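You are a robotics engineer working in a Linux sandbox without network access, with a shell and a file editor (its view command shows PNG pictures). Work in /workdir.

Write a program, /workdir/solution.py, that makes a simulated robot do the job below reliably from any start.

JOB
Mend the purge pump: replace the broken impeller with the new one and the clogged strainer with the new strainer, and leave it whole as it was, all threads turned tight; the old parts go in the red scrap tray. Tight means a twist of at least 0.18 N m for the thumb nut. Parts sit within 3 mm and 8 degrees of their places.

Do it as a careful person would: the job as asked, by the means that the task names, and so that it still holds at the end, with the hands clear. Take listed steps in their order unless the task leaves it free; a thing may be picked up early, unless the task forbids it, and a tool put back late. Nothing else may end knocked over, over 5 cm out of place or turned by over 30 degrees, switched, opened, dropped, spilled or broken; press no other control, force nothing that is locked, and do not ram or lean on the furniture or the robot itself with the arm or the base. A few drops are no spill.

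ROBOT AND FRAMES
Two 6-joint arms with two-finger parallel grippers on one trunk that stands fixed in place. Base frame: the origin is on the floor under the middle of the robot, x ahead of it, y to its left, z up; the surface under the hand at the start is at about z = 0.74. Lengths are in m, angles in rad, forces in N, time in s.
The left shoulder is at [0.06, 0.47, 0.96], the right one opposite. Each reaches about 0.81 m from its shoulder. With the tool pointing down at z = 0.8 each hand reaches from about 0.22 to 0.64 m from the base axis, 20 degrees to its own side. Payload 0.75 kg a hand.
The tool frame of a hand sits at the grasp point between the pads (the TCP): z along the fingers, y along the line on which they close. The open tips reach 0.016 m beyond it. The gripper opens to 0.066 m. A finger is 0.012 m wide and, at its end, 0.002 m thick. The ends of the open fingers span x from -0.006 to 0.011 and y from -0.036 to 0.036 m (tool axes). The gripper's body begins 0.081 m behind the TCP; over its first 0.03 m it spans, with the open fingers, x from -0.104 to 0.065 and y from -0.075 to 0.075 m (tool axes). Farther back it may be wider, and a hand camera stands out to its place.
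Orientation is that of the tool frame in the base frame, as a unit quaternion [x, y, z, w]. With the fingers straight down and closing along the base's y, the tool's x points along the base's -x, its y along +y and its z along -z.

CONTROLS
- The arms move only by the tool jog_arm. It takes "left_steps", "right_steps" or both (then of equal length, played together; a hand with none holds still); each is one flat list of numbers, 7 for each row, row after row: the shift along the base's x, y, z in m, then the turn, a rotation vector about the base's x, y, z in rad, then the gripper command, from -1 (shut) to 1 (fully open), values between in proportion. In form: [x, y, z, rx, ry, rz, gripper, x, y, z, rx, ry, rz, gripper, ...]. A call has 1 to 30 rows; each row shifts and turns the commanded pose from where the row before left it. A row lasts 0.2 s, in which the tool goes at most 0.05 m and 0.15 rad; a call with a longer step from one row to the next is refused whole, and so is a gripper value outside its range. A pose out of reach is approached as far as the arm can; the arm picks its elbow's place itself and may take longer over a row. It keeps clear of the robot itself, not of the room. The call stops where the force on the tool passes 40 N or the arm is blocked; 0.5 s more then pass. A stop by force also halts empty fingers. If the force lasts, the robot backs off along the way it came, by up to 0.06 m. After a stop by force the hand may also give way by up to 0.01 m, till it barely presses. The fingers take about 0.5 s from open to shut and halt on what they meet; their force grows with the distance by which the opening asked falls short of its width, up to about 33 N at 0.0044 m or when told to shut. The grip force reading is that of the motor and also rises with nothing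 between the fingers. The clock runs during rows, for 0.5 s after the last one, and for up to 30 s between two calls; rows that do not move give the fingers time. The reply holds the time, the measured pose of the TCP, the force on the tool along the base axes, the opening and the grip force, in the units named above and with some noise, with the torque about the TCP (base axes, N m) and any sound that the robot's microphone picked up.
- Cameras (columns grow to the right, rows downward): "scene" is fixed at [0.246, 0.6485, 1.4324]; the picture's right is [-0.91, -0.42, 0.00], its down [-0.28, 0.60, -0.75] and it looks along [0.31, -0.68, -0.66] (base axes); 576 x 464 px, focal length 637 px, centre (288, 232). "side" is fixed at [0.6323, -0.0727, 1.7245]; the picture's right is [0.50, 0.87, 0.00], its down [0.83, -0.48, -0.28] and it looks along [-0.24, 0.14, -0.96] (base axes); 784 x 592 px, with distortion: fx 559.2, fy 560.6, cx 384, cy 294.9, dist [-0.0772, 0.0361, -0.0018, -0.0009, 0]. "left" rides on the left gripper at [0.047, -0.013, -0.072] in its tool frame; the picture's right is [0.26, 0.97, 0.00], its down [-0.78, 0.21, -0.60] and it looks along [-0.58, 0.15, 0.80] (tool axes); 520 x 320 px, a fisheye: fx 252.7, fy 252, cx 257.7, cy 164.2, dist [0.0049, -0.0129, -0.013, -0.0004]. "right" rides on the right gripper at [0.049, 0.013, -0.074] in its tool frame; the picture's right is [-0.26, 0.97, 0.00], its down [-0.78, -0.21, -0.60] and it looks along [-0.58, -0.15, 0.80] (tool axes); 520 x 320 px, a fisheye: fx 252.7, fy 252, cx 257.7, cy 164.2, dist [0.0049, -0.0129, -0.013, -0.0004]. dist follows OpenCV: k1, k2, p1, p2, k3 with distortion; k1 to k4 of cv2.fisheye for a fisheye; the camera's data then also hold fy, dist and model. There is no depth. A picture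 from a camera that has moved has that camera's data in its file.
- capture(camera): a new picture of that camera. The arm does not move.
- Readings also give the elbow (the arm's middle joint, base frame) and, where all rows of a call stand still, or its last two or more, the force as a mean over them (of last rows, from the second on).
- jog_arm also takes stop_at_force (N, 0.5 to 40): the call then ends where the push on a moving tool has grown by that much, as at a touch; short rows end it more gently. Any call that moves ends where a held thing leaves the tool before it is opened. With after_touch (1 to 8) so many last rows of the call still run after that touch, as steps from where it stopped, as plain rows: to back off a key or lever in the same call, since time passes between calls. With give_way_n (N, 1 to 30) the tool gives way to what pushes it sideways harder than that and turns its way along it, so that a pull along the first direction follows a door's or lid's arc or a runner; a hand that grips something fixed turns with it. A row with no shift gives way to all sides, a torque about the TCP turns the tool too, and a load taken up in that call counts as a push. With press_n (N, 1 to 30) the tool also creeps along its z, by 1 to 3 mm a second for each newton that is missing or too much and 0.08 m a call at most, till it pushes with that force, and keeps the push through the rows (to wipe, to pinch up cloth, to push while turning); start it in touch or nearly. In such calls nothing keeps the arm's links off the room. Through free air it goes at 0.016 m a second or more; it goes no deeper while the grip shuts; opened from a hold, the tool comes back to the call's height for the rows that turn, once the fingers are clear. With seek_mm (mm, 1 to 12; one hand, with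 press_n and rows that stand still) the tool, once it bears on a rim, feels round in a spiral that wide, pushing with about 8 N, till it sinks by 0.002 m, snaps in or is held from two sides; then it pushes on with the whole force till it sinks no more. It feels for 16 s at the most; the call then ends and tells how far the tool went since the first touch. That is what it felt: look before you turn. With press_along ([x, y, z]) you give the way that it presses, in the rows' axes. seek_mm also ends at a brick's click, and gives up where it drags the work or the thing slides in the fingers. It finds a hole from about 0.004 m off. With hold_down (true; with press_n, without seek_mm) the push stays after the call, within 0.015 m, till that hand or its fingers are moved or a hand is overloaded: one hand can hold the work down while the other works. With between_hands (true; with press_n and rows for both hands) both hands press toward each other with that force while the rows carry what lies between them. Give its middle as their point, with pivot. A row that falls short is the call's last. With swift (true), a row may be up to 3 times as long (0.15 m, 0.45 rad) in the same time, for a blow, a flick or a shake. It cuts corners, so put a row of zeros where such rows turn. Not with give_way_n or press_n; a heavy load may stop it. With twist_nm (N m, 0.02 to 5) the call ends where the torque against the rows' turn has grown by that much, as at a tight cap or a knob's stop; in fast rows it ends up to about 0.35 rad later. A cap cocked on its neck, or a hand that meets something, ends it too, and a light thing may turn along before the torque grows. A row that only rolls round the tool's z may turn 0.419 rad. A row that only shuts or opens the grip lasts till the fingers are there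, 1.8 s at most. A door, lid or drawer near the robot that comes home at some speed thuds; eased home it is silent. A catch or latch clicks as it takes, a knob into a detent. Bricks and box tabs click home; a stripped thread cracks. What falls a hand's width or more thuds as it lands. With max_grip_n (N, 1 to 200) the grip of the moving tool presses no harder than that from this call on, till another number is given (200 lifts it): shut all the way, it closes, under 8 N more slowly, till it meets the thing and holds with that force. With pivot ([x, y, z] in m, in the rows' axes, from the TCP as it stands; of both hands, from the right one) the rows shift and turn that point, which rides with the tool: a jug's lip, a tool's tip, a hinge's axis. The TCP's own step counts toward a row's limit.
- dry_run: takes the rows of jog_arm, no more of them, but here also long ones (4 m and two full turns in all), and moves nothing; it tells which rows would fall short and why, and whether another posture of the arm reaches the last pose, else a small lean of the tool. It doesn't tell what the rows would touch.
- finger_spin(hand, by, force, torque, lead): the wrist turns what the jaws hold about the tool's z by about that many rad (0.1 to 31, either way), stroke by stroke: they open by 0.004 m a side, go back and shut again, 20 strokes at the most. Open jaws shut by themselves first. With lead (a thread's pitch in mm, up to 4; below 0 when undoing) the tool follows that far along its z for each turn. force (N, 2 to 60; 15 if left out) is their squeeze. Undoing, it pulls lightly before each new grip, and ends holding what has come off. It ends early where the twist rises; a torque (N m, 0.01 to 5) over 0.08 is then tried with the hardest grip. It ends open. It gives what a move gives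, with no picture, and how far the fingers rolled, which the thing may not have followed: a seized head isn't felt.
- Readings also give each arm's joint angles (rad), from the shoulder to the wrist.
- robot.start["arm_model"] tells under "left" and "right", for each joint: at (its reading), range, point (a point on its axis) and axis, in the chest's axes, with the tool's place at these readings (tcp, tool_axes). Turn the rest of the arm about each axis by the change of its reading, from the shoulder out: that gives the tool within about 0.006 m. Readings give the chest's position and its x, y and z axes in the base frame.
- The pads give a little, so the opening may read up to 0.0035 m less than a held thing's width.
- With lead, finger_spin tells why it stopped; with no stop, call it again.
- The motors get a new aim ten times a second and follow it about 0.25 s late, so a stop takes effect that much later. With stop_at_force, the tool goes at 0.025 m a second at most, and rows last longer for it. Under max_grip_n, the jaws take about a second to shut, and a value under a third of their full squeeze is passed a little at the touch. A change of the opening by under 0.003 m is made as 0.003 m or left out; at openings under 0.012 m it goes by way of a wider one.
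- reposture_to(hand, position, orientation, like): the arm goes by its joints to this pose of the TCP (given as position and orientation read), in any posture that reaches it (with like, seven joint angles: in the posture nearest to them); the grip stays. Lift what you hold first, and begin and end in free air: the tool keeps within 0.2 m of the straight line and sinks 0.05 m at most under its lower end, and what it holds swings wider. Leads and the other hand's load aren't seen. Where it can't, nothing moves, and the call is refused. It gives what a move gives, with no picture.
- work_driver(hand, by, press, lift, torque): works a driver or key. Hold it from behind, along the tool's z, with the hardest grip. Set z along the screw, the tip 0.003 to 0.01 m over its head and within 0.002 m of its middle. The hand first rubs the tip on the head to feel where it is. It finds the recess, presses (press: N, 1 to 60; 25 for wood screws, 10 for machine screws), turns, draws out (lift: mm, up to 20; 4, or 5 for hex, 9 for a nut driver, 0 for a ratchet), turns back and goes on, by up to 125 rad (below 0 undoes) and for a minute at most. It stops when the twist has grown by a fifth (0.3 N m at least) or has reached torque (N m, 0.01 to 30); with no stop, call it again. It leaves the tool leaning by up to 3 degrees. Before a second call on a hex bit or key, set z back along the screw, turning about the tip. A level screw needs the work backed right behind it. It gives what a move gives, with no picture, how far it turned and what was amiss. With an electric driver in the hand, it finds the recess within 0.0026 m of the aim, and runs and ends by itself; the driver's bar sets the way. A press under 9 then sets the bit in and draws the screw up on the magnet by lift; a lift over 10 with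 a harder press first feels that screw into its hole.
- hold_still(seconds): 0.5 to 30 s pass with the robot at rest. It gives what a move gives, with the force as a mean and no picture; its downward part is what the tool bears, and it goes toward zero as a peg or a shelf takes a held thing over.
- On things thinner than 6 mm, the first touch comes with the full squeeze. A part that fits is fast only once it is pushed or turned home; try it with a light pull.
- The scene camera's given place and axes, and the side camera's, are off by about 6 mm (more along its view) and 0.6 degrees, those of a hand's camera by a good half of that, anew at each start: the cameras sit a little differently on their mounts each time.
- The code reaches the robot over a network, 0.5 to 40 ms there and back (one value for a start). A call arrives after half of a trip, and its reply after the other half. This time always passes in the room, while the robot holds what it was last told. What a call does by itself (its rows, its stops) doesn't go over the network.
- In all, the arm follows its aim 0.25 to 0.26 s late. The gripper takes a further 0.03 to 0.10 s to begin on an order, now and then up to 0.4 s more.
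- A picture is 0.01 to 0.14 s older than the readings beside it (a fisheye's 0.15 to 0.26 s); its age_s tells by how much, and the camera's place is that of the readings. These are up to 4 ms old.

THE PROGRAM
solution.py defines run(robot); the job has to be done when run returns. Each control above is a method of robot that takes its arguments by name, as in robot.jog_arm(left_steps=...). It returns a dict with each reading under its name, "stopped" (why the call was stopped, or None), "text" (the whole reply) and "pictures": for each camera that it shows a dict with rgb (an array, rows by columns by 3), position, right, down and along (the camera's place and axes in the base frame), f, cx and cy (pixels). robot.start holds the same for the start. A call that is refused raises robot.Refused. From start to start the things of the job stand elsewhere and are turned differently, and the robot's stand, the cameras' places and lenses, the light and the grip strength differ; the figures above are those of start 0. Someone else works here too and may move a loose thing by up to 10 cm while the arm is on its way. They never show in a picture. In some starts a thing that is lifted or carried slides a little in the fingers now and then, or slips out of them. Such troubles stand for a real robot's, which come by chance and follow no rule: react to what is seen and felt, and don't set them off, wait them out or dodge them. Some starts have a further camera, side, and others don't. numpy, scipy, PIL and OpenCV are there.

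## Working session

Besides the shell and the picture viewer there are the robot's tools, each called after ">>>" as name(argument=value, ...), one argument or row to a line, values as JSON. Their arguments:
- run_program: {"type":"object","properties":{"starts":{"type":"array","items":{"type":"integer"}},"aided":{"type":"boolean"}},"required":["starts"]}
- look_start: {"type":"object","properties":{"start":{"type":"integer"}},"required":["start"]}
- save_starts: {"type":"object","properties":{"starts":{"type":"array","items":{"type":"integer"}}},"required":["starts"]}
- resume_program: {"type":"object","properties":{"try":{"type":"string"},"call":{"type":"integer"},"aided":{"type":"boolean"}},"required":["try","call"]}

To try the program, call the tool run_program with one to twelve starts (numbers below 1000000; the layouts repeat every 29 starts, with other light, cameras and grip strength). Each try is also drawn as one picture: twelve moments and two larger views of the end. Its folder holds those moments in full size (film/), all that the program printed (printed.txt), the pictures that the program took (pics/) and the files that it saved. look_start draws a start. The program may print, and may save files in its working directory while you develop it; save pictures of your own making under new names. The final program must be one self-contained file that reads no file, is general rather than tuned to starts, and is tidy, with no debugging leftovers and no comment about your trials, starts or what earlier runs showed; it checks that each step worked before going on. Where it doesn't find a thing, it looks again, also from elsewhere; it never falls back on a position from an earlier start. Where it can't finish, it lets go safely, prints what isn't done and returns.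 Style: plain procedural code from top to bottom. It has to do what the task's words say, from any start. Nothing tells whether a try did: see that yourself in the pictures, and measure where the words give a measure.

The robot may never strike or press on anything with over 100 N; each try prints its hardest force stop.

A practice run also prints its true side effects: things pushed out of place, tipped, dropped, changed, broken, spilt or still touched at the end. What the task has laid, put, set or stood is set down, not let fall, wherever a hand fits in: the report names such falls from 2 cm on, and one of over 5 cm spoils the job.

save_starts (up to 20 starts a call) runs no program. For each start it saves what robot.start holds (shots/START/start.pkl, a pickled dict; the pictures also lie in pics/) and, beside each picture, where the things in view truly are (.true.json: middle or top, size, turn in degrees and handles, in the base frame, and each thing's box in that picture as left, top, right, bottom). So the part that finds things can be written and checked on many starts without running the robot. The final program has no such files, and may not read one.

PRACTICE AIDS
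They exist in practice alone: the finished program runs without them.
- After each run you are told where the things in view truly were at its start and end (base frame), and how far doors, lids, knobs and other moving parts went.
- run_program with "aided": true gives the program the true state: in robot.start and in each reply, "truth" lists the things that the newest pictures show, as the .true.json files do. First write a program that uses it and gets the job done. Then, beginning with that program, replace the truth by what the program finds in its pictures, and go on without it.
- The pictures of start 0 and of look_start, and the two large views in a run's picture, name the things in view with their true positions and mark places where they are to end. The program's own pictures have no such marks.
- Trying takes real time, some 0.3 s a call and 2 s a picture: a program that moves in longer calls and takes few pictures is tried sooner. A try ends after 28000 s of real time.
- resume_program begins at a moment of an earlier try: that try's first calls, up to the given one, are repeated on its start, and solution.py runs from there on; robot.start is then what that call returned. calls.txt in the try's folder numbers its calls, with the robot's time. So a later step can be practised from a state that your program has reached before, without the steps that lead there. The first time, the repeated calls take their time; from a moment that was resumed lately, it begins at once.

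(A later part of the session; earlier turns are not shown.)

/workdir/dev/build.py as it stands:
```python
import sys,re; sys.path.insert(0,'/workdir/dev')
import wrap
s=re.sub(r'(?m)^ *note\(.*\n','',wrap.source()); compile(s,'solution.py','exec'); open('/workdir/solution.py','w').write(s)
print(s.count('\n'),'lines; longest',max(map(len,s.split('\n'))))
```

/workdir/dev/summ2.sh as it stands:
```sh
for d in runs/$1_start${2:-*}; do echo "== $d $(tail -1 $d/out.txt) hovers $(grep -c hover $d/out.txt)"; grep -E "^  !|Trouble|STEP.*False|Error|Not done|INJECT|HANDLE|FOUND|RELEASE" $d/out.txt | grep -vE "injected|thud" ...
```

>>> run_program(
  starts=[312,313,314,315,316,317,318,319],
  aided=true,
)

```text
start 312: the program ran to its end; ended at 1032 s after 561 calls; force stops 0; side effects: none; picture: runs/037_start312/film.png
truly, at the start (base frame, m): purge pump body middle [0.438, 0.02, 0.793], turned -92.0 degrees; new impeller middle [0.583, 0.165, 0.762], turned 89.0 degrees; new strainer middle [0.386, 0.242, 0.763], turned -159.0 degrees; pump cover middle [0.438, 0.02, 0.826], turned -92.0 degrees; thumb nut middle [0.441, 0.086, 0.832], turned -92.0 degrees; thumb nut middle [0.436, -0.046, 0.832], turned -92.0 degrees; red scrap tray top [0.5, -0.205, 0.753], turned -90.0 degrees; purge pump parts board middle [0.43, 0.03, 0.744], turned -90.0 degrees; red scrap tray middle [0.5, -0.205, 0.761], turned -90.0 degrees; folded teal t-shirt middle [0.373, -0.408, 0.771], turned -89.0 degrees; folded teal t-shirt middle [0.367, -0.403, 0.75], turned -91.0 degrees; yellow t-shirt middle [0.593, -0.395, 0.769], its own corners (two of the hem, then the upper outer ends) [[0.642, -0.415, 0.742], [0.576, -0.41, 0.741], [0.508, -0.415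, 0.741], [0.659, -0.357, 0.741]], the middle of its top edge [0.539, -0.38, 0.762], 20% lying open
truly, at the end (base frame, m): purge pump body middle [0.435, 0.006, 0.793], turned -91.0 degrees; new impeller middle [0.476, 0.226, 0.762], turned 61.0 degrees; new strainer middle [0.393, 0.214, 0.763], turned -100.0 degrees; pump cover middle [0.435, 0.006, 0.826], turned -91.0 degrees; thumb nut middle [0.345, 0.274, 0.758], turned -106.0 degrees; thumb nut middle [0.434, -0.06, 0.832], turned -91.0 degrees; red scrap tray top [0.501, -0.208, 0.753], turned -90.0 degrees; folded teal t-shirt middle [0.373, -0.408, 0.771], turned -89.0 degrees; red long-sleeved top middle [0.5, 0.448, 0.768], its own corners (two of the hem, then the upper outer ends) [[0.513, 0.364, 0.744], [0.469, 0.373, 0.741], [0.427, 0.452, 0.755], [0.498, 0.508, 0.755]], the middle of its top edge [0.419, 0.469, 0.753], 15% lying open; folded teal t-shirt middle [0.367, -0.403, 0.75], turned -91.0 degrees; purge pump parts board middle [0.432, 0.027, 0.744], turned -90.0 degrees; yellow t-shirt middle [0.593, -0.395, 0.769], its own corners (two of the hem, then the upper outer ends) [[0.642, -0.415, 0.742], [0.576, -0.41, 0.741], [0.508, -0.415, 0.741], [0.659, -0.357, 0.741]], the middle of its top edge [0.539, -0.38, 0.762], 20% lying open; red scrap tray middle [0.501, -0.208, 0.761], turned -90.0 degrees

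start 313: the program ran to its end; ended at 1057 s after 568 calls; force stops 0; side effects: pp nut1 was dropped, not set down; picture: runs/037_start313/film.png
truly, at the start (base frame, m): purge pump body middle [0.476, 0.039, 0.793], turned -64.0 degrees; new impeller middle [0.586, 0.265, 0.762], turned 176.0 degrees; new strainer middle [0.383, 0.194, 0.763], turned -172.0 degrees; pump cover middle [0.476, 0.039, 0.826], turned -64.0 degrees; thumb nut middle [0.446, 0.099, 0.832], turned -64.0 degrees; thumb nut middle [0.505, -0.02, 0.832], turned -64.0 degrees; red scrap tray top [0.55, -0.205, 0.753], turned -90.0 degrees; purge pump parts board middle [0.48, 0.03, 0.744], turned -90.0 degrees; red scrap tray middle [0.55, -0.205, 0.761], turned -90.0 degrees; folded teal t-shirt middle [0.423, -0.408, 0.771], turned -89.0 degrees; folded teal t-shirt middle [0.417, -0.403, 0.75], turned -91.0 degrees
truly, at the end (base frame, m): purge pump body middle [0.417, -0.02, 0.793], turned -62.0 degrees; new impeller middle [0.586, 0.265, 0.762], turned 177.0 degrees; new strainer middle [0.384, 0.194, 0.763], turned -172.0 degrees; pump cover middle [0.417, -0.02, 0.826], turned -62.0 degrees; thumb nut middle [0.386, 0.038, 0.832], turned -62.0 degrees; thumb nut middle [0.458, -0.147, 0.758], turned -89.0 degrees; red scrap tray top [0.56, -0.207, 0.753], turned -95.0 degrees; red scrap tray middle [0.56, -0.207, 0.761], turned -95.0 degrees; purge pump parts board middle [0.481, 0.03, 0.744], turned -90.0 degrees; folded teal t-shirt middle [0.417, -0.403, 0.75], turned -91.0 degrees; folded teal t-shirt middle [0.423, -0.408, 0.771], turned -89.0 degrees; yellow t-shirt middle [0.643, -0.395, 0.769], its own corners (two of the hem, then the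 upper outer ends) [[0.692, -0.415, 0.742], [0.626, -0.41, 0.741], [0.558, -0.415, 0.741], [0.709, -0.357, 0.741]], the middle of its top edge [0.589, -0.38, 0.762], 20% lying open; red long-sleeved top middle [0.55, 0.448, 0.768], its own corners (two of the hem, then the upper outer ends) [[0.563, 0.364, 0.744], [0.519, 0.373, 0.741], [0.477, 0.452, 0.755], [0.548, 0.508, 0.755]], the middle of its top edge [0.469, 0.469, 0.753], 15% lying open; purge pump leaflet middle [0.836, -0.088, 0.873], turned -101.0 degrees

start 314: the program ran to its end; ended at 1320 s after 671 calls; force stops 1, the hardest at 40 N; side effects: none; picture: runs/037_start314/film.png
truly, at the start (base frame, m): purge pump body middle [0.376, 0.003, 0.793], turned -52.0 degrees; new impeller middle [0.441, 0.173, 0.762], turned -62.0 degrees; new strainer middle [0.405, 0.244, 0.763], turned -43.0 degrees; pump cover middle [0.376, 0.003, 0.826], turned -52.0 degrees; thumb nut middle [0.335, 0.055, 0.832], turned -52.0 degrees; thumb nut middle [0.417, -0.048, 0.832], turned -52.0 degrees; red scrap tray top [0.492, -0.207, 0.753], turned -91.0 degrees; red scrap tray middle [0.492, -0.207, 0.761], turned -91.0 degrees; purge pump parts board middle [0.426, 0.03, 0.744], turned -91.0 degrees; folded teal t-shirt middle [0.373, -0.408, 0.771], turned -89.0 degrees; folded teal t-shirt middle [0.367, -0.403, 0.75], turned -91.0 degrees; yellow t-shirt middle [0.593, -0.395, 0.769], its own corners (two of the hem, then the upper outer ends) [[0.642, -0.415, 0.742], [0.576, -0.41, 0.741], [0.508, -0.415, 0.741], [0.659, -0.357, 0.741]], the middle of its top edge [0.539, -0.38, 0.762], 20% lying open
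truly, at the end (base frame, m): purge pump body middle [0.377, 0.004, 0.793], turned -51.0 degrees; new impeller middle [0.442, 0.174, 0.762], turned -62.0 degrees; new strainer middle [0.406, 0.245, 0.763], turned -43.0 degrees; pump cover middle [0.377, 0.004, 0.826], turned -51.0 degrees; thumb nut middle [0.336, 0.055, 0.832], turned -51.0 degrees; thumb nut middle [0.37, -0.186, 0.758], turned 136.0 degrees; red scrap tray top [0.513, -0.203, 0.753], turned -95.0 degrees; red scrap tray middle [0.513, -0.203, 0.761], turned -95.0 degrees; folded teal t-shirt middle [0.367, -0.403, 0.75], turned -91.0 degrees; folded teal t-shirt middle [0.373, -0.408, 0.771], turned -89.0 degrees; purge pump parts board middle [0.427, 0.03, 0.744], turned -91.0 degrees; yellow t-shirt middle [0.593, -0.395, 0.769], its own corners (two of the hem, then the upper outer ends) [[0.642, -0.415, 0.742], [0.576, -0.41, 0.741], [0.508, -0.415, 0.741], [0.659, -0.357, 0.741]], the middle of its top edge [0.539, -0.38, 0.762], 20% lying open; red long-sleeved top middle [0.5, 0.448, 0.768], its own corners (two of the hem, then the upper outer ends) [[0.513, 0.364, 0.744], [0.469, 0.373, 0.741], [0.427, 0.452, 0.755], [0.498, 0.508, 0.755]], the middle of its top edge [0.419, 0.469, 0.753], 15% lying open; purge pump leaflet middle [0.808, -0.059, 0.873], turned -74.0 degrees

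start 315: the program ran to its end; ended at 948 s after 492 calls; force stops 0; side effects: none; picture: runs/037_start315/film.png
truly, at the start (base frame, m): purge pump body middle [0.406, -0.014, 0.793], turned -53.0 degrees; new impeller middle [0.569, 0.058, 0.762], turned 15.0 degrees; new strainer middle [0.413, 0.174, 0.763], turned 44.0 degrees; pump cover middle [0.406, -0.014, 0.826], turned -53.0 degrees; thumb nut middle [0.366, 0.039, 0.832], turned -53.0 degrees; thumb nut middle [0.446, -0.067, 0.832], turned -53.0 degrees; red scrap tray top [0.5, -0.255, 0.753], turned -90.0 degrees; purge pump parts board middle [0.43, -0.02, 0.744], turned -90.0 degrees; red scrap tray middle [0.5, -0.255, 0.761], turned -90.0 degrees; red long-sleeved top middle [0.5, 0.398, 0.768], its own corners (two of the hem, then the upper outer ends) [[0.513, 0.314, 0.744], [0.469, 0.323, 0.741], [0.427, 0.402, 0.755], [0.498, 0.458, 0.755]], the middle of its top edge [0.419, 0.419, 0.753], 15% lying open; folded teal t-shirt middle [0.373, -0.458, 0.771], turned -89.0 degrees
truly, at the end (base frame, m): purge pump body middle [0.393, -0.029, 0.793], turned -52.0 degrees; new impeller middle [0.57, 0.058, 0.762], turned 15.0 degrees; new strainer middle [0.414, 0.174, 0.763], turned 44.0 degrees; pump cover middle [0.393, -0.029, 0.826], turned -52.0 degrees; thumb nut middle [0.352, 0.023, 0.832], turned -52.0 degrees; thumb nut middle [0.41, -0.167, 0.758], turned -176.0 degrees; red scrap tray top [0.497, -0.303, 0.753], turned -101.0 degrees; purge pump parts board middle [0.432, -0.02, 0.744], turned -90.0 degrees; red scrap tray middle [0.497, -0.303, 0.761], turned -101.0 degrees; folded teal t-shirt middle [0.366, -0.453, 0.75], turned -91.0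 degrees; folded teal t-shirt middle [0.373, -0.458, 0.771], turned -89.0 degrees; red long-sleeved top middle [0.5, 0.398, 0.768], its own corners (two of the hem, then the upper outer ends) [[0.513, 0.314, 0.744], [0.469, 0.323, 0.741], [0.427, 0.402, 0.755], [0.498, 0.458, 0.755]], the middle of its top edge [0.419, 0.419, 0.753], 15% lying open; yellow t-shirt middle [0.593, -0.445, 0.769], its own corners (two of the hem, then the upper outer ends) [[0.642, -0.465, 0.742], [0.576, -0.46, 0.741], [0.508, -0.465, 0.741], [0.659, -0.407, 0.741]], the middle of its top edge [0.539, -0.43, 0.762], 20% lying open

start 316: the program ran to its end; ended at 947 s after 411 calls; force stops 0; side effects: pp strainer on the floor; picture: runs/037_start316/film.png
truly, at the start (base frame, m): purge pump body middle [0.439, -0.008, 0.793], turned -56.0 degrees; new impeller middle [0.572, 0.111, 0.762], turned -96.0 degrees; new strainer middle [0.352, 0.161, 0.763], turned -170.0 degrees; pump cover middle [0.439, -0.008, 0.826], turned -56.0 degrees; thumb nut middle [0.403, 0.047, 0.832], turned -56.0 degrees; thumb nut middle [0.476, -0.063, 0.832], turned -56.0 degrees; red scrap tray top [0.486, -0.207, 0.753], turned -90.0 degrees; red scrap tray middle [0.486, -0.207, 0.761], turned -90.0 degrees; purge pump parts board middle [0.417, 0.028, 0.744], turned -90.0 degrees; folded teal t-shirt middle [0.373, -0.408, 0.771], turned -89.0 degrees; folded teal t-shirt middle [0.367, -0.403, 0.75], turned -91.0 degrees; yellow t-shirt middle [0.593, -0.395, 0.769], its own corners (two of the hem, then the upper outer ends) [[0.642, -0.415, 0.742], [0.576, -0.41, 0.741], [0.508, -0.415, 0.741], [0.659, -0.357, 0.741]], the middle of its top edge [0.539, -0.38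, 0.762], 20% lying open; red long-sleeved top middle [0.5, 0.448, 0.768], its own corners (two of the hem, then the upper outer ends) [[0.513, 0.364, 0.744], [0.469, 0.373, 0.741], [0.427, 0.452, 0.755], [0.498, 0.508, 0.755]], the middle of its top edge [0.419, 0.469, 0.753], 15% lying open
truly, at the end (base frame, m): purge pump body middle [0.407, -0.019, 0.793], turned -57.0 degrees; new impeller middle [0.42, 0.219, 0.762], turned 134.0 degrees; new strainer middle [-0.297, 0.074, 0.012], turned 39.0 degrees; pump cover middle [0.407, -0.019, 0.826], turned -57.0 degrees; thumb nut middle [0.371, 0.036, 0.832], turned -57.0 degrees; thumb nut middle [0.443, -0.074, 0.832], turned -57.0 degrees; red scrap tray top [0.486, -0.207, 0.753], turned -90.0 degrees; purge pump parts board middle [0.417, 0.028, 0.744], turned -90.0 degrees; folded teal t-shirt middle [0.373, -0.408, 0.771], turned -89.0 degrees; folded teal t-shirt middle [0.367, -0.403, 0.75], turned -91.0 degrees; red scrap tray middle [0.486, -0.207, 0.761], turned -90.0 degrees; yellow t-shirt middle [0.593, -0.395, 0.769], its own corners (two of the hem, then the upper outer ends) [[0.642, -0.415, 0.742], [0.576, -0.41, 0.741], [0.508, -0.415, 0.741], [0.659, -0.357, 0.741]], the middle of its top edge [0.539, -0.38, 0.762], 20% lying open; purge pump leaflet middle [0.798, -0.082, 0.873], turned -104.0 degrees

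start 317: the program ran to its end; ended at 1099 s after 588 calls; force stops 0; side effects: none; picture: runs/037_start317/film.png
truly, at the start (base frame, m): purge pump body middle [0.451, -0.107, 0.793], turned -90.0 degrees; new impeller middle [0.553, 0.118, 0.762], turned -127.0 degrees; new strainer middle [0.391, 0.154, 0.763], turned 29.0 degrees; pump cover middle [0.451, -0.107, 0.826], turned -90.0 degrees; thumb nut middle [0.451, -0.041, 0.832], turned -90.0 degrees; thumb nut middle [0.451, -0.173, 0.832], turned -90.0 degrees; red scrap tray top [0.5, -0.305, 0.753], turned -90.0 degrees; purge pump parts board middle [0.43, -0.07, 0.744], turned -90.0 degrees; red scrap tray middle [0.5, -0.305, 0.761], turned -90.0 degrees; folded teal t-shirt middle [0.373, -0.508, 0.771], turned -89.0 degrees; folded teal t-shirt middle [0.366, -0.503, 0.75], turned -91.0 degrees
truly, at the end (base frame, m): purge pump body middle [0.383, -0.033, 0.793], turned -88.0 degrees; new impeller middle [0.553, 0.118, 0.762], turned -127.0 degrees; new strainer middle [0.391, 0.154, 0.763], turned 29.0 degrees; pump cover middle [0.383, -0.033, 0.826], turned -88.0 degrees; thumb nut middle [0.381, 0.033, 0.832], turned -88.0 degrees; thumb nut middle [0.498, -0.17, 0.758], turned 89.0 degrees; red scrap tray top [0.5, -0.31, 0.753], turned -92.0 degrees; purge pump parts board middle [0.43, -0.07, 0.744], turned -90.0 degrees; red scrap tray middle [0.5, -0.31, 0.761], turned -92.0 degrees; red long-sleeved top middle [0.5, 0.348, 0.768], its own corners (two of the hem, then the upper outer ends) [[0.513, 0.264, 0.744], [0.469, 0.273, 0.741], [0.427, 0.352, 0.755], [0.498, 0.408, 0.755]], the middle of its top edge [0.419, 0.369, 0.753], 15% lying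 open; yellow t-shirt middle [0.593, -0.495, 0.769], its own corners (two of the hem, then the upper outer ends) [[0.642, -0.515, 0.742], [0.576, -0.51, 0.741], [0.508, -0.515, 0.741], [0.659, -0.457, 0.741]], the middle of its top edge [0.539, -0.48, 0.762], 20% lying open; purge pump leaflet middle [0.827, -0.035, 0.873], turned -82.0 degrees; folded teal t-shirt middle [0.373, -0.508, 0.771], turned -89.0 degrees; folded teal t-shirt middle [0.366, -0.503, 0.75], turned -91.0 degrees

start 318: the program ran to its end; ended at 937 s after 512 calls; force stops 0; side effects: pp nut1 was dropped, not set down; picture: runs/037_start318/film.png
truly, at the start (base frame, m): purge pump body middle [0.472, 0.046, 0.793], turned -74.0 degrees; new impeller middle [0.407, 0.267, 0.762], turned 73.0 degrees; new strainer middle [0.36, 0.162, 0.763], turned 47.0 degrees; pump cover middle [0.472, 0.046, 0.826], turned -74.0 degrees; thumb nut middle [0.454, 0.109, 0.832], turned -74.0 degrees; thumb nut middle [0.491, -0.017, 0.832], turned -74.0 degrees; red scrap tray top [0.5, -0.205, 0.753], turned -90.0 degrees; purge pump parts board middle [0.43, 0.03, 0.744], turned -90.0 degrees; red scrap tray middle [0.5, -0.205, 0.761], turned -90.0 degrees; folded teal t-shirt middle [0.373, -0.408, 0.771], turned -89.0 degrees; folded teal t-shirt middle [0.367, -0.403, 0.75], turned -91.0 degrees
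truly, at the end (base frame, m): purge pump body middle [0.428, -0.009, 0.793], turned -73.0 degrees; new impeller middle [0.408, 0.267, 0.762], turned 73.0 degrees; new strainer middle [0.361, 0.162, 0.763], turned 47.0 degrees; pump cover middle [0.428, -0.009, 0.826], turned -73.0 degrees; thumb nut middle [0.41, 0.055, 0.832], turned -73.0 degrees; thumb nut middle [0.302, -0.045, 0.758], turned 8.0 degrees; red scrap tray top [0.501, -0.205, 0.753], turned -90.0 degrees; purge pump parts board middle [0.431, 0.03, 0.744], turned -90.0 degrees; red scrap tray middle [0.501, -0.205, 0.761], turned -90.0 degrees; red long-sleeved top middle [0.5, 0.448, 0.768], its own corners (two of the hem, then the upper outer ends) [[0.513, 0.364, 0.744], [0.469, 0.373, 0.741], [0.427, 0.452, 0.755], [0.498, 0.508, 0.755]], the middle of its top edge [0.419, 0.469, 0.753], 15% lying open; folded teal t-shirt middle [0.367, -0.403, 0.75], turned -91.0 degrees; folded teal t-shirt middle [0.373, -0.408, 0.771], turned -89.0 degrees

start 319: the program ran to its end; ended at 1066 s after 549 calls; force stops 0; side effects: pp nut1 was dropped, not set down; picture: runs/037_start319/film.png
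truly, at the start (base frame, m): purge pump body middle [0.377, 0.006, 0.793], turned -70.0 degrees; new impeller middle [0.442, 0.201, 0.762], turned -112.0 degrees; new strainer middle [0.416, -0.16, 0.763], turned -87.0 degrees; pump cover middle [0.377, 0.006, 0.826], turned -70.0 degrees; thumb nut middle [0.355, 0.068, 0.832], turned -70.0 degrees; thumb nut middle [0.399, -0.056, 0.832], turned -70.0 degrees; red scrap tray top [0.557, -0.109, 0.753], turned 28.0 degrees; purge pump parts board middle [0.43, -0.02, 0.744], turned -90.0 degrees; red scrap tray middle [0.557, -0.109, 0.761], turned 28.0 degrees; red long-sleeved top middle [0.5, 0.398, 0.768], its own corners (two of the hem, then the upper outer ends) [[0.513, 0.314, 0.744], [0.469, 0.323, 0.741], [0.427, 0.402, 0.755], [0.498, 0.458, 0.755]], the middle of its top edge [0.419, 0.419, 0.753], 15% lying open; folded teal t-shirt middle [0.373, -0.458, 0.771], turned -89.0 degrees; folded teal t-shirt middle [0.366, -0.453, 0.75], turned -91.0 degrees
truly, at the end (base frame, m): purge pump body middle [0.379, 0.006, 0.793], turned -69.0 degrees; new impeller middle [0.443, 0.201, 0.762], turned -112.0 degrees; new strainer middle [0.417, -0.16, 0.763], turned -87.0 degrees; pump cover middle [0.379, 0.006, 0.826], turned -69.0 degrees; thumb nut middle [0.356, 0.068, 0.832], turned -69.0 degrees; thumb nut middle [0.462, -0.231, 0.758], turned -121.0 degrees; red scrap tray top [0.558, -0.109, 0.753], turned 28.0 degrees; red scrap tray middle [0.558, -0.109, 0.761], turned 28.0 degrees; purge pump parts board middle [0.431, -0.02, 0.744], turned -90.0 degrees; folded teal t-shirt middle [0.373, -0.458, 0.771], turned -89.0 degrees; folded teal t-shirt middle [0.366, -0.453, 0.75], turned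 -91.0 degrees; yellow t-shirt middle [0.593, -0.445, 0.769], its own corners (two of the hem, then the upper outer ends) [[0.642, -0.465, 0.742], [0.576, -0.46, 0.741], [0.508, -0.465, 0.741], [0.659, -0.407, 0.741]], the middle of its top edge [0.539, -0.43, 0.762], 20% lying open; red long-sleeved top middle [0.5, 0.398, 0.768], its own corners (two of the hem, then the upper outer ends) [[0.513, 0.314, 0.744], [0.469, 0.323, 0.741], [0.427, 0.402, 0.755], [0.498, 0.458, 0.755]], the middle of its top edge [0.419, 0.419, 0.753], 15% lying open; purge pump leaflet middle [0.804, -0.003, 0.873], turned -99.0 degrees
```

```bash
cd /workdir; python3 dev/build.py; bash dev/summ2.sh 037 | grep -v FOUND | cut -c1-100
```

```text
1814 lines; longest 106
== runs/037_start312 real 2188 cpu 154 hovers 0
INJECT new impeller 477.9 224.7 864.0
HANDLE 121 left w13 depth 0.0 tool tilt 0.01 y.z -0.00
RELEASE 139 tilt 0.01 low 0.2 at 468.1 227.9
INJECT new strainer 397.0 197.5 865.9
HANDLE 187 left w23 depth 0.0 tool tilt 0.02 y.z 0.01
RELEASE 204 tilt 0.03 low -0.8 at 387.5 214.2
INJECT left nut 344.0 277.3 877.0
HANDLE 315 left w25 depth 0.001 tool tilt 0.60 y.z 0.02
RELEASE 332 tilt 1.79 low -0.5 at 386.6 148.6
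HANDLE 354 left w25 depth 0.005 tool tilt 0.68 y.z -0.00
RELEASE 371 tilt 0.16 low 0.3 at 539.7 239.0
HANDLE 394 left w25 depth 0.005 tool tilt 0.00 y.z 0.00
RELEASE 412 tilt 0.03 low 0.8 at 339.9 275.4
INJECT left nut 336.4 268.5 875.5
HANDLE 456 left w25 depth 0.001 tool tilt 0.58 y.z -0.00
RELEASE 477 tilt 1.82 low -1.7 at 388.8 150.7
HANDLE 499 left w25 depth 0.005 tool tilt 0.69 y.z -0.00
RELEASE 518 tilt 0.15 low 0.3 at 539.3 237.2
HANDLE 540 left w25 depth 0.005 tool tilt 0.01 y.z 0.00
RELEASE 557 tilt 0.01 low 0.4 at 339.1 272.9

== runs/037_start313 real 2081 cpu 139 hovers 0
INJECT right nut 456.5 -144.9 874.9
HANDLE 195 left w25 depth 0.001 tool tilt 0.33 y.z -0.26
RELEASE 218 tilt 1.00 low 1.2 at 337.3 102.1
HANDLE 240 right w25 depth 0.005 tool tilt 0.55 y.z -0.00
RELEASE 260 tilt 0.64 low -0.6 at 335.2 -81.2
HANDLE 282 right w25 depth 0.005 tool tilt 0.06 y.z -0.00
RELEASE 299 tilt 0.15 low 0.1 at 451.0 -163.2
HANDLE 321 right w25 depth 0.005 tool tilt 0.00 y.z -0.00
RELEASE 340 tilt 0.03 low -0.2 at 451.1 -151.4
INJECT right nut 448.0 -144.6 873.0
HANDLE 388 right w25 depth 0.005 tool tilt 0.15 y.z 0.00
RELEASE 407 tilt 0.01 low -0.8 at 452.4 -151.0
INJECT right nut 460.1 -150.3 871.7
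HANDLE 451 right w25 depth 0.005 tool tilt 0.39 y.z -0.26
RELEASE 476 tilt 0.50 low -0.3 at 333.1 -81.6
HANDLE 498 right w25 depth 0.005 tool tilt 0.06 y.z 0.00
RELEASE 521 tilt 0.15 low 0.9 at 453.7 -162.9
HANDLE 543 right w25 depth 0.005 tool tilt 0.00 y.z 0.00
RELEASE 564 tilt 0.01 low 1.2 at 453.3 -148.2

== runs/037_start314 real 2476 cpu 195 hovers 0
INJECT right nut 373.9 -189.8 876.3
HANDLE 169 right w25 depth 0.001 tool tilt 0.60 y.z 0.00
RELEASE 188 tilt 1.81 low -1.4 at 364.6 -151.5
HANDLE 210 right w25 depth 0.005 tool tilt 0.68 y.z -0.00
RELEASE 228 tilt 0.30 low 0.1 at 374.9 -166.1
HANDLE 251 right w25 depth 0.005 tool tilt 0.00 y.z -0.00
RELEASE 269 tilt 0.01 low 0.5 at 374.0 -184.0
INJECT right nut 379.9 -180.0 876.5
HANDLE 314 right w25 depth 0.001 tool tilt 0.49 y.z 0.01
RELEASE 332 tilt 1.90 low -0.4 at 364.6 -150.3
HANDLE 354 right w25 depth 0.005 tool tilt 0.69 y.z -0.00
RELEASE 377 tilt 0.30 low 1.7 at 383.6 -156.1
HANDLE 399 right w25 depth 0.005 tool tilt 0.00 y.z -0.00
RELEASE 417 tilt 0.01 low 0.7 at 375.8 -183.6
INJECT right nut 380.3 -181.0 876.1
HANDLE 461 right w25 depth 0.001 tool tilt 0.31 y.z 0.01
  ! 475 stopped in row 3 (right hand): the force on the tool passed its limit at 40 N (the readings 
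T: right nut: the right arm stopped in row 3 (right hand): the force on the tool passed its limit at
HANDLE 513 right w25 depth 0.001 tool tilt 0.34 y.z 0.03
RELEASE 532 tilt 2.01 low -0.2 at 370.2 -149.1
HANDLE 554 right w25 depth 0.001 tool tilt 0.60 y.z -0.01
RELEASE 579 tilt 1.80 low -2.0 at 366.4 -147.1
HANDLE 601 right w25 depth 0.005 tool tilt 0.68 y.z -0.00
RELEASE 622 tilt 0.31 low 1.1 at 382.9 -158.2
HANDLE 644 right w25 depth 0.005 tool tilt 0.00 y.z 0.00
RELEASE 667 tilt 0.03 low 0.5 at 370.4 -187.8

== runs/037_start315 real 1917 cpu 124 hovers 0
INJECT right nut 418.1 -171.6 874.1
HANDLE 200 right w25 depth 0.001 tool tilt 0.56 y.z -0.26
T: right nut: the right nut does not show where it lay
HANDLE 229 right w25 depth 0.001 tool tilt 0.64 y.z 0.26
RELEASE 248 tilt 0.24 low -0.4 at 302.3 -84.1
HANDLE 271 right w25 depth 0.005 tool tilt 0.01 y.z 0.01
RELEASE 289 tilt 0.01 low -1.0 at 409.2 -169.9
INJECT right nut 497.2 -149.1 876.6
HANDLE 334 right w25 depth 0.001 tool tilt 0.11 y.z -0.01
RELEASE 354 tilt 3.07 low -1.8 at 535.3 -193.8
T: right nut: the right nut does not come free
HANDLE 381 right w25 depth 0.001 tool tilt 0.58 y.z -0.00
RELEASE 409 tilt 1.80 low -0.1 at 399.3 -181.6
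HANDLE 431 right w25 depth 0.005 tool tilt 0.69 y.z -0.00
RELEASE 449 tilt 0.27 low -0.3 at 417.7 -197.6
HANDLE 471 right w25 depth 0.005 tool tilt 0.01 y.z 0.00
RELEASE 488 tilt 0.02 low -1.1 at 411.5 -167.3

== runs/037_start316 real 1839 cpu 217 hovers 0
INJECT new impeller 417.2 213.2 867.0
HANDLE 121 left w13 depth 0.0 tool tilt 0.01 y.z -0.00
RELEASE 139 tilt 0.03 low -0.2 at 423.1 217.7
INJECT new strainer 361.3 145.5 864.0
T: new strainer: the new strainer is not to be seen
HANDLE 259 right w23 depth 0.005 tool tilt 0.81 y.z 0.01
T: new strainer: the new strainer does not show where it lay
T: new strainer: the new strainer is not to be seen
    if len(done)>5: raise RuntimeError('gave up')
RuntimeError: gave up

== runs/037_start317 real 2341 cpu 173 hovers 0
INJECT right nut 507.7 -175.1 873.3
HANDLE 199 right w25 depth 0.001 tool tilt 0.39 y.z -0.01
RELEASE 219 tilt 2.02 low -0.4 at 292.3 -145.8
HANDLE 241 right w25 depth 0.001 tool tilt 0.68 y.z 0.00
RELEASE 259 tilt 0.15 low 1.0 at 454.1 -179.2
HANDLE 281 right w25 depth 0.005 tool tilt 0.00 y.z 0.00
RELEASE 298 tilt 0.00 low -0.0 at 507.7 -166.6
INJECT right nut 482.0 -185.4 877.1
HANDLE 342 right w25 depth 0.001 tool tilt 0.58 y.z 0.01
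RELEASE 365 tilt 1.82 low -1.0 at 294.0 -148.1
HANDLE 388 right w25 depth 0.005 tool tilt 0.69 y.z -0.00
RELEASE 407 tilt 0.18 low 0.5 at 443.4 -189.3
HANDLE 429 right w25 depth 0.005 tool tilt 0.00 y.z 0.00
RELEASE 446 tilt 0.01 low 0.4 at 507.0 -167.1
INJECT right nut 504.4 -174.8 875.6
HANDLE 491 right w25 depth 0.001 tool tilt 0.39 y.z -0.01
RELEASE 507 tilt 2.00 low -0.4 at 294.2 -146.8
HANDLE 529 right w25 depth 0.005 tool tilt 0.68 y.z 0.00
RELEASE 546 tilt 0.18 low -1.1 at 523.1 -186.1
HANDLE 568 right w25 depth 0.005 tool tilt 0.00 y.z 0.00
RELEASE 584 tilt 0.02 low 0.3 at 504.5 -166.1

== runs/037_start318 real 2017 cpu 129 hovers 0
INJECT right nut 304.4 -55.8 873.9
HANDLE 197 right w25 depth 0.005 tool tilt 0.57 y.z 0.26
RELEASE 216 tilt 0.32 low 0.7 at 407.0 -151.8
HANDLE 238 right w25 depth 0.005 tool tilt 0.00 y.z 0.00
RELEASE 255 tilt 0.03 low -0.9 at 299.3 -47.3
INJECT right nut 306.9 -43.2 874.8
HANDLE 302 right w25 depth 0.005 tool tilt 0.21 y.z -0.19
RELEASE 322 tilt 0.12 low 0.1 at 416.0 -164.8
HANDLE 344 right w25 depth 0.005 tool tilt 0.00 y.z 0.00
RELEASE 362 tilt 0.01 low -0.4 at 301.5 -43.5
INJECT right nut 304.1 -52.1 876.4
HANDLE 405 right w25 depth 0.001 tool tilt 0.59 y.z -0.00
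RELEASE 426 tilt 1.67 low -0.8 at 396.0 -145.0
HANDLE 449 right w25 depth 0.005 tool tilt 0.49 y.z -0.00
RELEASE 467 tilt 0.31 low 0.0 at 405.0 -152.7
HANDLE 489 right w25 depth 0.005 tool tilt 0.00 y.z 0.00
RELEASE 508 tilt 0.01 low -0.7 at 300.4 -46.3

== runs/037_start319 real 2053 cpu 163 hovers 0
INJECT right nut 434.5 -246.7 872.3
HANDLE 167 right w25 depth 0.001 tool tilt 0.67 y.z 0.00
RELEASE 184 tilt 1.70 low -1.0 at 307.2 -197.8
HANDLE 206 right w25 depth 0.005 tool tilt 0.69 y.z 0.00
RELEASE 223 tilt 0.13 low 1.0 at 449.1 -232.6
HANDLE 245 right w25 depth 0.005 tool tilt 0.01 y.z -0.00
RELEASE 263 tilt 0.02 low 1.3 at 462.5 -230.8
INJECT right nut 444.9 -246.5 875.5
HANDLE 307 right w25 depth 0.001 tool tilt 0.49 y.z 0.01
RELEASE 327 tilt 1.92 low -1.3 at 307.3 -196.5
HANDLE 349 right w25 depth 0.005 tool tilt 0.68 y.z 0.00
RELEASE 365 tilt 0.14 low 0.6 at 449.8 -232.8
HANDLE 388 right w25 depth 0.005 tool tilt 0.00 y.z 0.00
RELEASE 406 tilt 0.03 low 1.3 at 466.3 -230.6
INJECT right nut 435.1 -240.5 876.3
HANDLE 450 right w25 depth 0.001 tool tilt 0.59 y.z -0.01
RELEASE 467 tilt 1.81 low -0.3 at 311.1 -194.8
HANDLE 489 right w25 depth 0.005 tool tilt 0.68 y.z 0.00
RELEASE 505 tilt 0.14 low 1.4 at 443.2 -232.2
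HANDLE 527 right w25 depth 0.005 tool tilt 0.01 y.z 0.00
RELEASE 545 tilt 0.01 low 0.7 at 460.9 -231.4
```

```bash
cd /workdir; sed -n 136,384p src/b_vision.py; ls runs/*/log.pkl | tr '\n' ' '
```

```text
def middle_of(solids):
    return np.array([*solids[0].middle, max(solid.high for solid in solids) / 2])


def lowest(solids, frame):
    return apply(frame, np.vstack(hulls_of(solids)))[:, 2].min()


def finger_hulls(opening):
    blade = [(0.008, 0, 0.016), (0.008, 0.002, 0.016), (-0.0014, 0, 0.016), (-0.026, 0.0066, -0.052),
             (0.018, 0.023, -0.033), (0.018, 0.005, -0.033), (0.01, 0.007, -0.066),
             (-0.02, 0.007, -0.066)]
    knuckle = [(0.0175 + 0.0085 * np.cos(angle), y, -0.044 + 0.0085 * np.sin(angle))
               for angle in np.linspace(-1, 2, 8) for y in (0.0055, 0.0265)]
    knuckle += [(0.022, 0.007, -0.07), (0.022, 0.03, -0.07), (-0.02, 0.007, -0.066)]
    return [(np.array(hull) + [0, opening / 2, 0]) * [1, side, 1]
            for side in (-1, 1) for hull in (blade, knuckle)]


def finger_edges(hand, opening):
    points, ways, signs = [], [], []
    for side in (-1, 1):
        lines = [((0.0086, 0.0023, 0.0154), (0.0149, 0.0152, -0.0145), 20, -1)]
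        if side == SIDE[hand] or opening > 0.045:
            lines += [((-0.0016, 0.0001, 0.0142), (-0.0226, 0.006, -0.0452), 24, 1),
                      ((0.006, 0, 0.016), (0.001, 0, 0.016), 5, 1)]
        for start, end, count, dark in lines:
            line = (np.linspace(start, end, count) + [0, opening / 2, 0]) * [1, side, 1]
            points += list(line)
            ways += [(line[1] - line[0]) / norm(line[1] - line[0])] * count
            signs += [[dark * side, 0]] * count
    return np.array(points), np.array(ways), np.array(signs)


def distance(solids, frame, points):
    """How far each point is from the nearest of the solids."""
    points, nearest = apply(inv(frame), points), np.inf
    for solid in solids:
        offset = np.abs(points[..., :2] - solid.middle)
        across = (np.maximum(norm(offset, axis=-1) - solid.half[0], 0) if solid.round
                  else norm(np.maximum(offset - solid.half, 0), axis=-1))
        nearest = np.minimum(nearest, np.hypot(across, np.maximum(points[..., 2] - solid.high, 0)))
    return nearest


def cast(solids, eye, points, ground, shrink=0.0):
    """Where the rays from the eye through the points first meet a solid, and the paint there."""
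    rays = points - eye
    rays[np.abs(rays) < 1e-9] = 1e-9
    runs = rays[:, :2]
    nearest = np.full(len(points), np.inf)
    paint = np.tile(np.array(PAINT[ground], float), (len(points), 1))
    for solid in solids:
        start, half = eye[:2] - solid.middle, solid.half - shrink
        lids = np.sort((np.array([solid.low, solid.high - shrink]) - eye[2]) / rays[:, 2:], 1)
        if solid.round:
            length = (runs ** 2).sum(1)
            middle = -(runs @ start) / length
            chord = middle ** 2 - (start @ start - half[0] ** 2) / length
            chord = np.sign(chord) * np.sqrt(np.abs(chord))
            near, far = middle - chord, middle + chord
        else:
            walls = np.sort([(-half - start) / runs, (half - start) / runs], 0)
            near, far = walls[0].max(1), walls[1].min(1)
        enter = np.maximum(near, lids[:, 0])
        hit = (enter > 0) & (enter < np.minimum(far, lids[:, 1])) & (enter < nearest)
        nearest[hit] = enter[hit]
        paint[hit] = np.where((near > lids[:, 0])[hit, None], PAINT[solid.side], PAINT[solid.top])
    return nearest, paint


def wire(solids, eye):
    """Points along the solids' lines, and the way that each line runs there."""
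    points, ways, straight = [], [], []
    for solid in solids:
        lines = solid.lines + "b" * int(eye[2] < solid.low)
        heights = [z for z, key in ((solid.high, "t"), (solid.low, "b")) if key in lines]
        if solid.round:
            radius, towards = solid.half[0], eye[:2] - solid.middle
            angles = np.linspace(0, 2 * np.pi, min(60, int(3200 * radius) + 6), endpoint=False)
            ring = np.c_[np.cos(angles), np.sin(angles), 0 * angles]
            for z in heights:
                points.append([*solid.middle, z] + radius * ring)
                ways.append(np.cross([0, 0, 1], ring))
            spread = np.arccos(min(1, radius / norm(towards)))
            angles = np.arctan2(towards[1], towards[0]) + np.array([-spread, spread])
            posts = solid.middle + radius * np.c_[np.cos(angles), np.sin(angles)]
        else:
            posts = solid.middle + solid.half * [(-1, -1), (1, -1), (1, 1), (-1, 1)]
            straight += [((*posts[k - 1], z), (*posts[k], z)) for z in heights for k in range(4)]
        if "v" in lines:
            straight += [((*post, solid.low), (*post, solid.high)) for post in posts]
    for start, end in np.array(straight):
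        count = int(np.clip(norm(end - start) / 0.0025, 2, 60))
        points.append(start + (end - start) * (np.arange(count)[:, None] + 0.5) / count)
        ways.append(np.tile((end - start) / norm(end - start), (count, 1)))
    return np.vstack(points), np.vstack(ways)


def outline(solids, ground="wood"):
    """A function that gives the edges which an eye sees: their points, ways and signs."""
    def edges(eye):
        points, ways = wire(solids, eye)
        across, far = np.cross(points - eye, ways), norm(points - eye, axis=1)
        size = norm(across, axis=1) + 1e-12
        across *= (0.0005 * far / size)[:, None]
        before = cast(solids, eye, points - across, ground)[1]
        after = cast(solids, eye, points + across, ground)[1]
        signs = 1.0 * (after[:, ::2] > before[:, 1::2]) - (before[:, ::2] > after[:, 1::2])
        seen = cast(solids, eye, points, ground, 1e-4)[0] > 0.999
        seen &= (size > 0.25 * far) & (before != after).any(1)
        return points[seen], ways[seen], signs[seen]
    return edges


# ---------------------------------------------------------------- fitting outlines to pictures
# A thing's pose in the camera is sought as outer @ nudge(change) @ inner,
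# where doubt tells how large each of the six parts of the change may be.

def trace(view, frame, points, ways):
    """The edge points in the picture, their normals, and which of them are in sight."""
    spots = pixels(view.picture, apply(frame, points))
    along = pixels(view.picture, apply(frame, points + 1e-4 * ways)) - spots
    along /= norm(along, axis=1)[:, None] + 1e-12
    column, row = np.clip(np.round(spots).astype(int), 0, np.array(view.clear.shape[::-1]) - 1).T
    return spots, np.c_[-along[:, 1], along[:, 0]], view.clear[row, column] > 0


def crossings(view, spots, normals, signs, span):
    """The three strongest edges across each spot: how far off they are, and how sure."""
    offsets = np.arange(-span - 1, span + 1.01, 0.5)
    lines = spots[:, None] + offsets[:, None] * normals[:, None]
    along = normals[:, None, ::-1] * [1, -1]
    tones = sum(sample(view.tones, lines + k * along) for k in (-1.5, 0, 1.5)) / 3
    slope = tones[:, 2:] - tones[:, :-2]
    mean = cv2.blur(tones, (17, 1), borderType=cv2.BORDER_REPLICATE)[:, 1:-1] + [30, 0]
    slope[..., 1] -= slope[..., 0] * mean[..., 1] / mean[..., 0]
    slope = slope / mean[..., :1]
    slope = np.where(signs[:, None] != 0, slope * signs[:, None], 0.8 * np.abs(slope))
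    strength = np.maximum(slope.sum(-1), 0)
    before, here, after = strength[:, :-2], strength[:, 1:-1], strength[:, 2:]
    peaks = np.where((here > before) & (here >= after), here, 0)
    places = offsets[2:-2] + 0.25 * (before - after) / np.minimum(before - 2 * here + after, -1e-9)
    best = np.argsort(-peaks, axis=1)[:, :3]
    peaks = np.take_along_axis(peaks, best, 1)
    trust = peaks ** 2 / (peaks ** 2 + 0.025 ** 2) * np.sqrt(peaks / (peaks[:, :1] + 1e-9))
    return np.take_along_axis(places, best, 1), trust


def refine(view, edges, outer, inner, doubt, change, spans=(6, 3, 2.5)):
    """Draw the outline onto the nearest edges. The score is the share of it that lies on one."""
    for span in spans:
        frame = outer @ nudge(change) @ inner
        points, ways, signs = edges(inv(frame)[:3, 3])
        spots, normals, seen = trace(view, frame, points, ways)
        if seen.sum() < 12:
            return SimpleNamespace(change=change, score=0.0, weight=np.zeros(0))
        points, spots, normals = points[seen], spots[seen], normals[seen]
        places, trust = crossings(view, spots, normals, signs[seen], span)

        def moved(change):
            now = pixels(view.picture, apply(outer @ nudge(change) @ inner, points))
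            return ((now - spots) * normals).sum(1)

        slopes = np.array([moved(change + 1e-5 * unit) / 1e-5 for unit in np.eye(6)]).T * doubt
        for blur in np.geomspace(0.6 * span, max(0.8, 0.2 * span), 6):
            misses = places - moved(change)[:, None]
            weights = trust / (1 + (misses / blur) ** 2) ** 2
            best = np.arange(len(points)), weights.argmax(1)
            pull = slopes.T * weights[best] / (2 * blur) ** 2
            change = change + doubt * np.linalg.solve(pull @ slopes + np.eye(6),
                                                      pull @ misses[best] - change / doubt)
    return SimpleNamespace(change=change, score=weights[best].mean(), weight=weights[best],
                           points=points, normals=normals,
                           hits=spots + normals * places[best][:, None])


def guesses(view, edges, outer, inner, doubt, knee=0.06):
    """The four likeliest changes, out of many that are tried on an ever sharper picture."""
    random = np.random.default_rng(0)
    points, ways, signs = edges(inv(outer @ inner)[:3, 3])
    if len(points) == 0:
        return np.zeros((1, 6))
    normals, seen = trace(view, outer @ inner, points, ways)[1:]
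    some = np.argsort(random.random(len(points)) - 0.3 * seen)[:140]
    points, normals, signs = apply(inner, points[some]), np.float32(normals[some]), signs[some]
    light = view.tones[..., 0] + 30
    tones = cv2.GaussianBlur(np.dstack([np.log(light), view.tones[..., 1] / light]), (0, 0), 0.8)
    slopes = np.dstack(np.gradient(tones, axis=(1, 0))) * view.clear[..., None]
    changes = np.vstack([np.zeros(6), random.normal(size=(6000, 6)) * doubt])
    for blur, spread in ((4, 0.2), (2.5, 0.09), (1.5, 0)):
        field = cv2.GaussianBlur(slopes, (0, 0), blur) * (2.5 * blur) * view.clear[..., None]
        turns = outer[:3, :3] @ Rotation.from_rotvec(changes[:, 3:]).as_matrix()
        placed = points @ turns.transpose(0, 2, 1) + apply(outer, changes[:, :3])[:, None]
        spots = pixels(view.picture, np.float32(placed))
        slope = sample(field, spots)
        slope = slope[..., :2] * normals[:, :1] + slope[..., 2:] * normals[:, 1:]
        power = np.maximum(np.where(signs != 0, slope * signs, 0.5 * np.abs(slope)).sum(-1), 0) ** 2
        scores = (power / (power + knee ** 2)).mean(1) - 0.002 * ((changes / doubt) ** 2).sum(1)
        best = []
        for index in np.argsort(-scores)[:600]:
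            if not best or np.abs(spots[best] - spots[index]).mean((1, 2)).min() > 0.8 * blur:
                best.append(index)
            if len(best) == 20:
                break
        scatter = random.normal(size=(100, len(best), 6)) * doubt * spread
        scatter[0] = 0
        changes = (changes[best] + scatter).reshape(-1, 6)
    return changes[:4]


def locate(view, solids, guess, doubt, pivot=None, ground="wood"):
    """Where the view shows the solids, near a guessed pose, and the score of the fit."""
    if abs(guess[2, 2]) < 0.3:      # the light falls on the side of a thing that lies
        solids = [altered(solid, top=solid.side, side=solid.top) for solid in solids]
    pivot = guess if pivot is None else pivot
    problem = view, outline(solids, ground), inv(view.pose) @ pivot, inv(pivot) @ guess, np.array(doubt)
    fits = [refine(*problem, change) for change in guesses(*problem)]
    best = max(fits, key=lambda fit: fit.score * fit.weight.sum())
    return pivot @ nudge(best.change) @ inv(pivot) @ guess, best.score


def calibrate(hand):
    """Over the bare board: find the camera's true place on the hand, and the board's colour."""
    doubt = np.array([0.002, 0.002, 0.0045, 0.005, 0.005, 0.005])
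    inner, change, fits = inv(arms[hand].mount), None, []
    for opening in (OPEN, 0.02):
        send(hand, [opening])
        view = view_of(job.robot.capture(camera=hand)["pictures"][hand])
        problem = view, lambda eye: finger_edges(hand, width(hand)), np.eye(4), inner
        if change is None:
            change = guesses(*problem, 1.4 * doubt, knee=0.5)[0]
        fits.append(refine(*problem, 4 * doubt, change, (4, 3, 3)))
        change = fits[-1].change
        if fits[-1].score < 0.5:
            raise Trouble(f"the {hand} camera does not show the fingers clearly")

    def misses(change):
        return np.hstack([change / doubt] + [
            ((pixels(view.picture, apply(nudge(change) @ inner, fit.points)) - fit.hits)
             * fit.normals).sum(1) * np.sqrt(fit.weight) / 0.4 for fit in fits])

    arms[hand].mount = inv(nudge(least_squares(misses, change, x_scale=doubt).x) @ inner)
    arms[hand].wood = np.median(view.rgb[20:110, 170:350], axis=(0, 1))
    arms[hand].calibrated = True


runs/003_start0/log.pkl runs/004_start0/log.pkl runs/004_start10/log.pkl runs/004_start22/log.pkl runs/004_start4/log.pkl runs/005_start0/log.pkl runs/006_start0/log.pkl runs/006_start3/log.pkl runs/007_start0/log.pkl runs/007_start14/log.pkl runs/007_start19/log.pkl runs/007_start2/log.pkl runs/008_start0/log.pkl runs/008_start10/log.pkl runs/008_start22/log.pkl runs/008_start9/log.pkl runs/009_start0/log.pkl runs/009_start14/log.pkl runs/009_start3/log.pkl runs/010_start1/log.pkl runs/010_start11/log.pkl runs/010_start5/log.pkl runs/010_start6/log.pkl runs/010_start7/log.pkl runs/010_start8/log.pkl runs/011_start0/log.pkl runs/013_start0/log.pkl runs/014_start1/log.pkl runs/014_start10/log.pkl runs/014_start20/log.pkl runs/014_start27/log.pkl runs/014_start3/log.pkl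 runs/014_start6/log.pkl runs/015_start1/log.pkl runs/015_start20/log.pkl runs/015_start27/log.pkl runs/015_start6/log.pkl runs/016_start12/log.pkl runs/016_start19/log.pkl runs/016_start21/log.pkl runs/016_start33/log.pkl runs/016_start58/log.pkl runs/016_start9/log.pkl runs/017_start1/log.pkl runs/017_start12/log.pkl runs/017_start18/log.pkl runs/017_start20/log.pkl runs/017_start27/log.pkl runs/017_start3/log.pkl runs/018_start12/log.pkl runs/018_start18/log.pkl runs/018_start20/log.pkl runs/018_start23/log.pkl runs/018_start27/log.pkl runs/019_start0/log.pkl runs/019_start12/log.pkl runs/019_start16/log.pkl runs/019_start19/log.pkl runs/019_start20/log.pkl runs/019_start23/log.pkl runs/019_start27/log.pkl runs/019_start9/log.pkl runs/020_start0/log.pkl runs/020_start16/log.pkl runs/020_start19/log.pkl runs/020_start3/log.pkl runs/021_start100/log.pkl runs/021_start101/log.pkl runs/021_start102/log.pkl runs/021_start103/log.pkl runs/021_start104/log.pkl runs/021_start105/log.pkl runs/021_start106/log.pkl runs/021_start107/log.pkl runs/021_start108/log.pkl runs/021_start109/log.pkl runs/021_start110/log.pkl runs/021_start3/log.pkl runs/023_start0/log.pkl runs/023_start1/log.pkl runs/023_start10/log.pkl runs/023_start11/log.pkl runs/023_start12/log.pkl runs/023_start2/log.pkl runs/023_start4/log.pkl runs/023_start5/log.pkl runs/023_start7/log.pkl runs/023_start9/log.pkl runs/024_start0/log.pkl runs/024_start10/log.pkl runs/024_start11/log.pkl runs/024_start2/log.pkl runs/024_start29/log.pkl runs/024_start4/log.pkl runs/025_start112/log.pkl runs/025_start113/log.pkl runs/025_start120/log.pkl runs/025_start200/log.pkl runs/025_start201/log.pkl runs/025_start202/log.pkl runs/025_start203/log.pkl runs/025_start204/log.pkl runs/025_start205/log.pkl runs/025_start3/log.pkl runs/026_start300/log.pkl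 runs/026_start301/log.pkl runs/026_start302/log.pkl runs/026_start303/log.pkl runs/026_start304/log.pkl runs/026_start305/log.pkl runs/026_start306/log.pkl runs/026_start307/log.pkl runs/026_start308/log.pkl runs/026_start310/log.pkl runs/027_start301/log.pkl runs/027_start302/log.pkl runs/027_start304/log.pkl runs/027_start305/log.pkl runs/027_start307/log.pkl runs/027_start308/log.pkl runs/027_start310/log.pkl runs/037_start312/log.pkl runs/037_start313/log.pkl runs/037_start314/log.pkl runs/037_start315/log.pkl runs/037_start316/log.pkl runs/037_start317/log.pkl runs/037_start318/log.pkl runs/037_start319/log.pkl 
```

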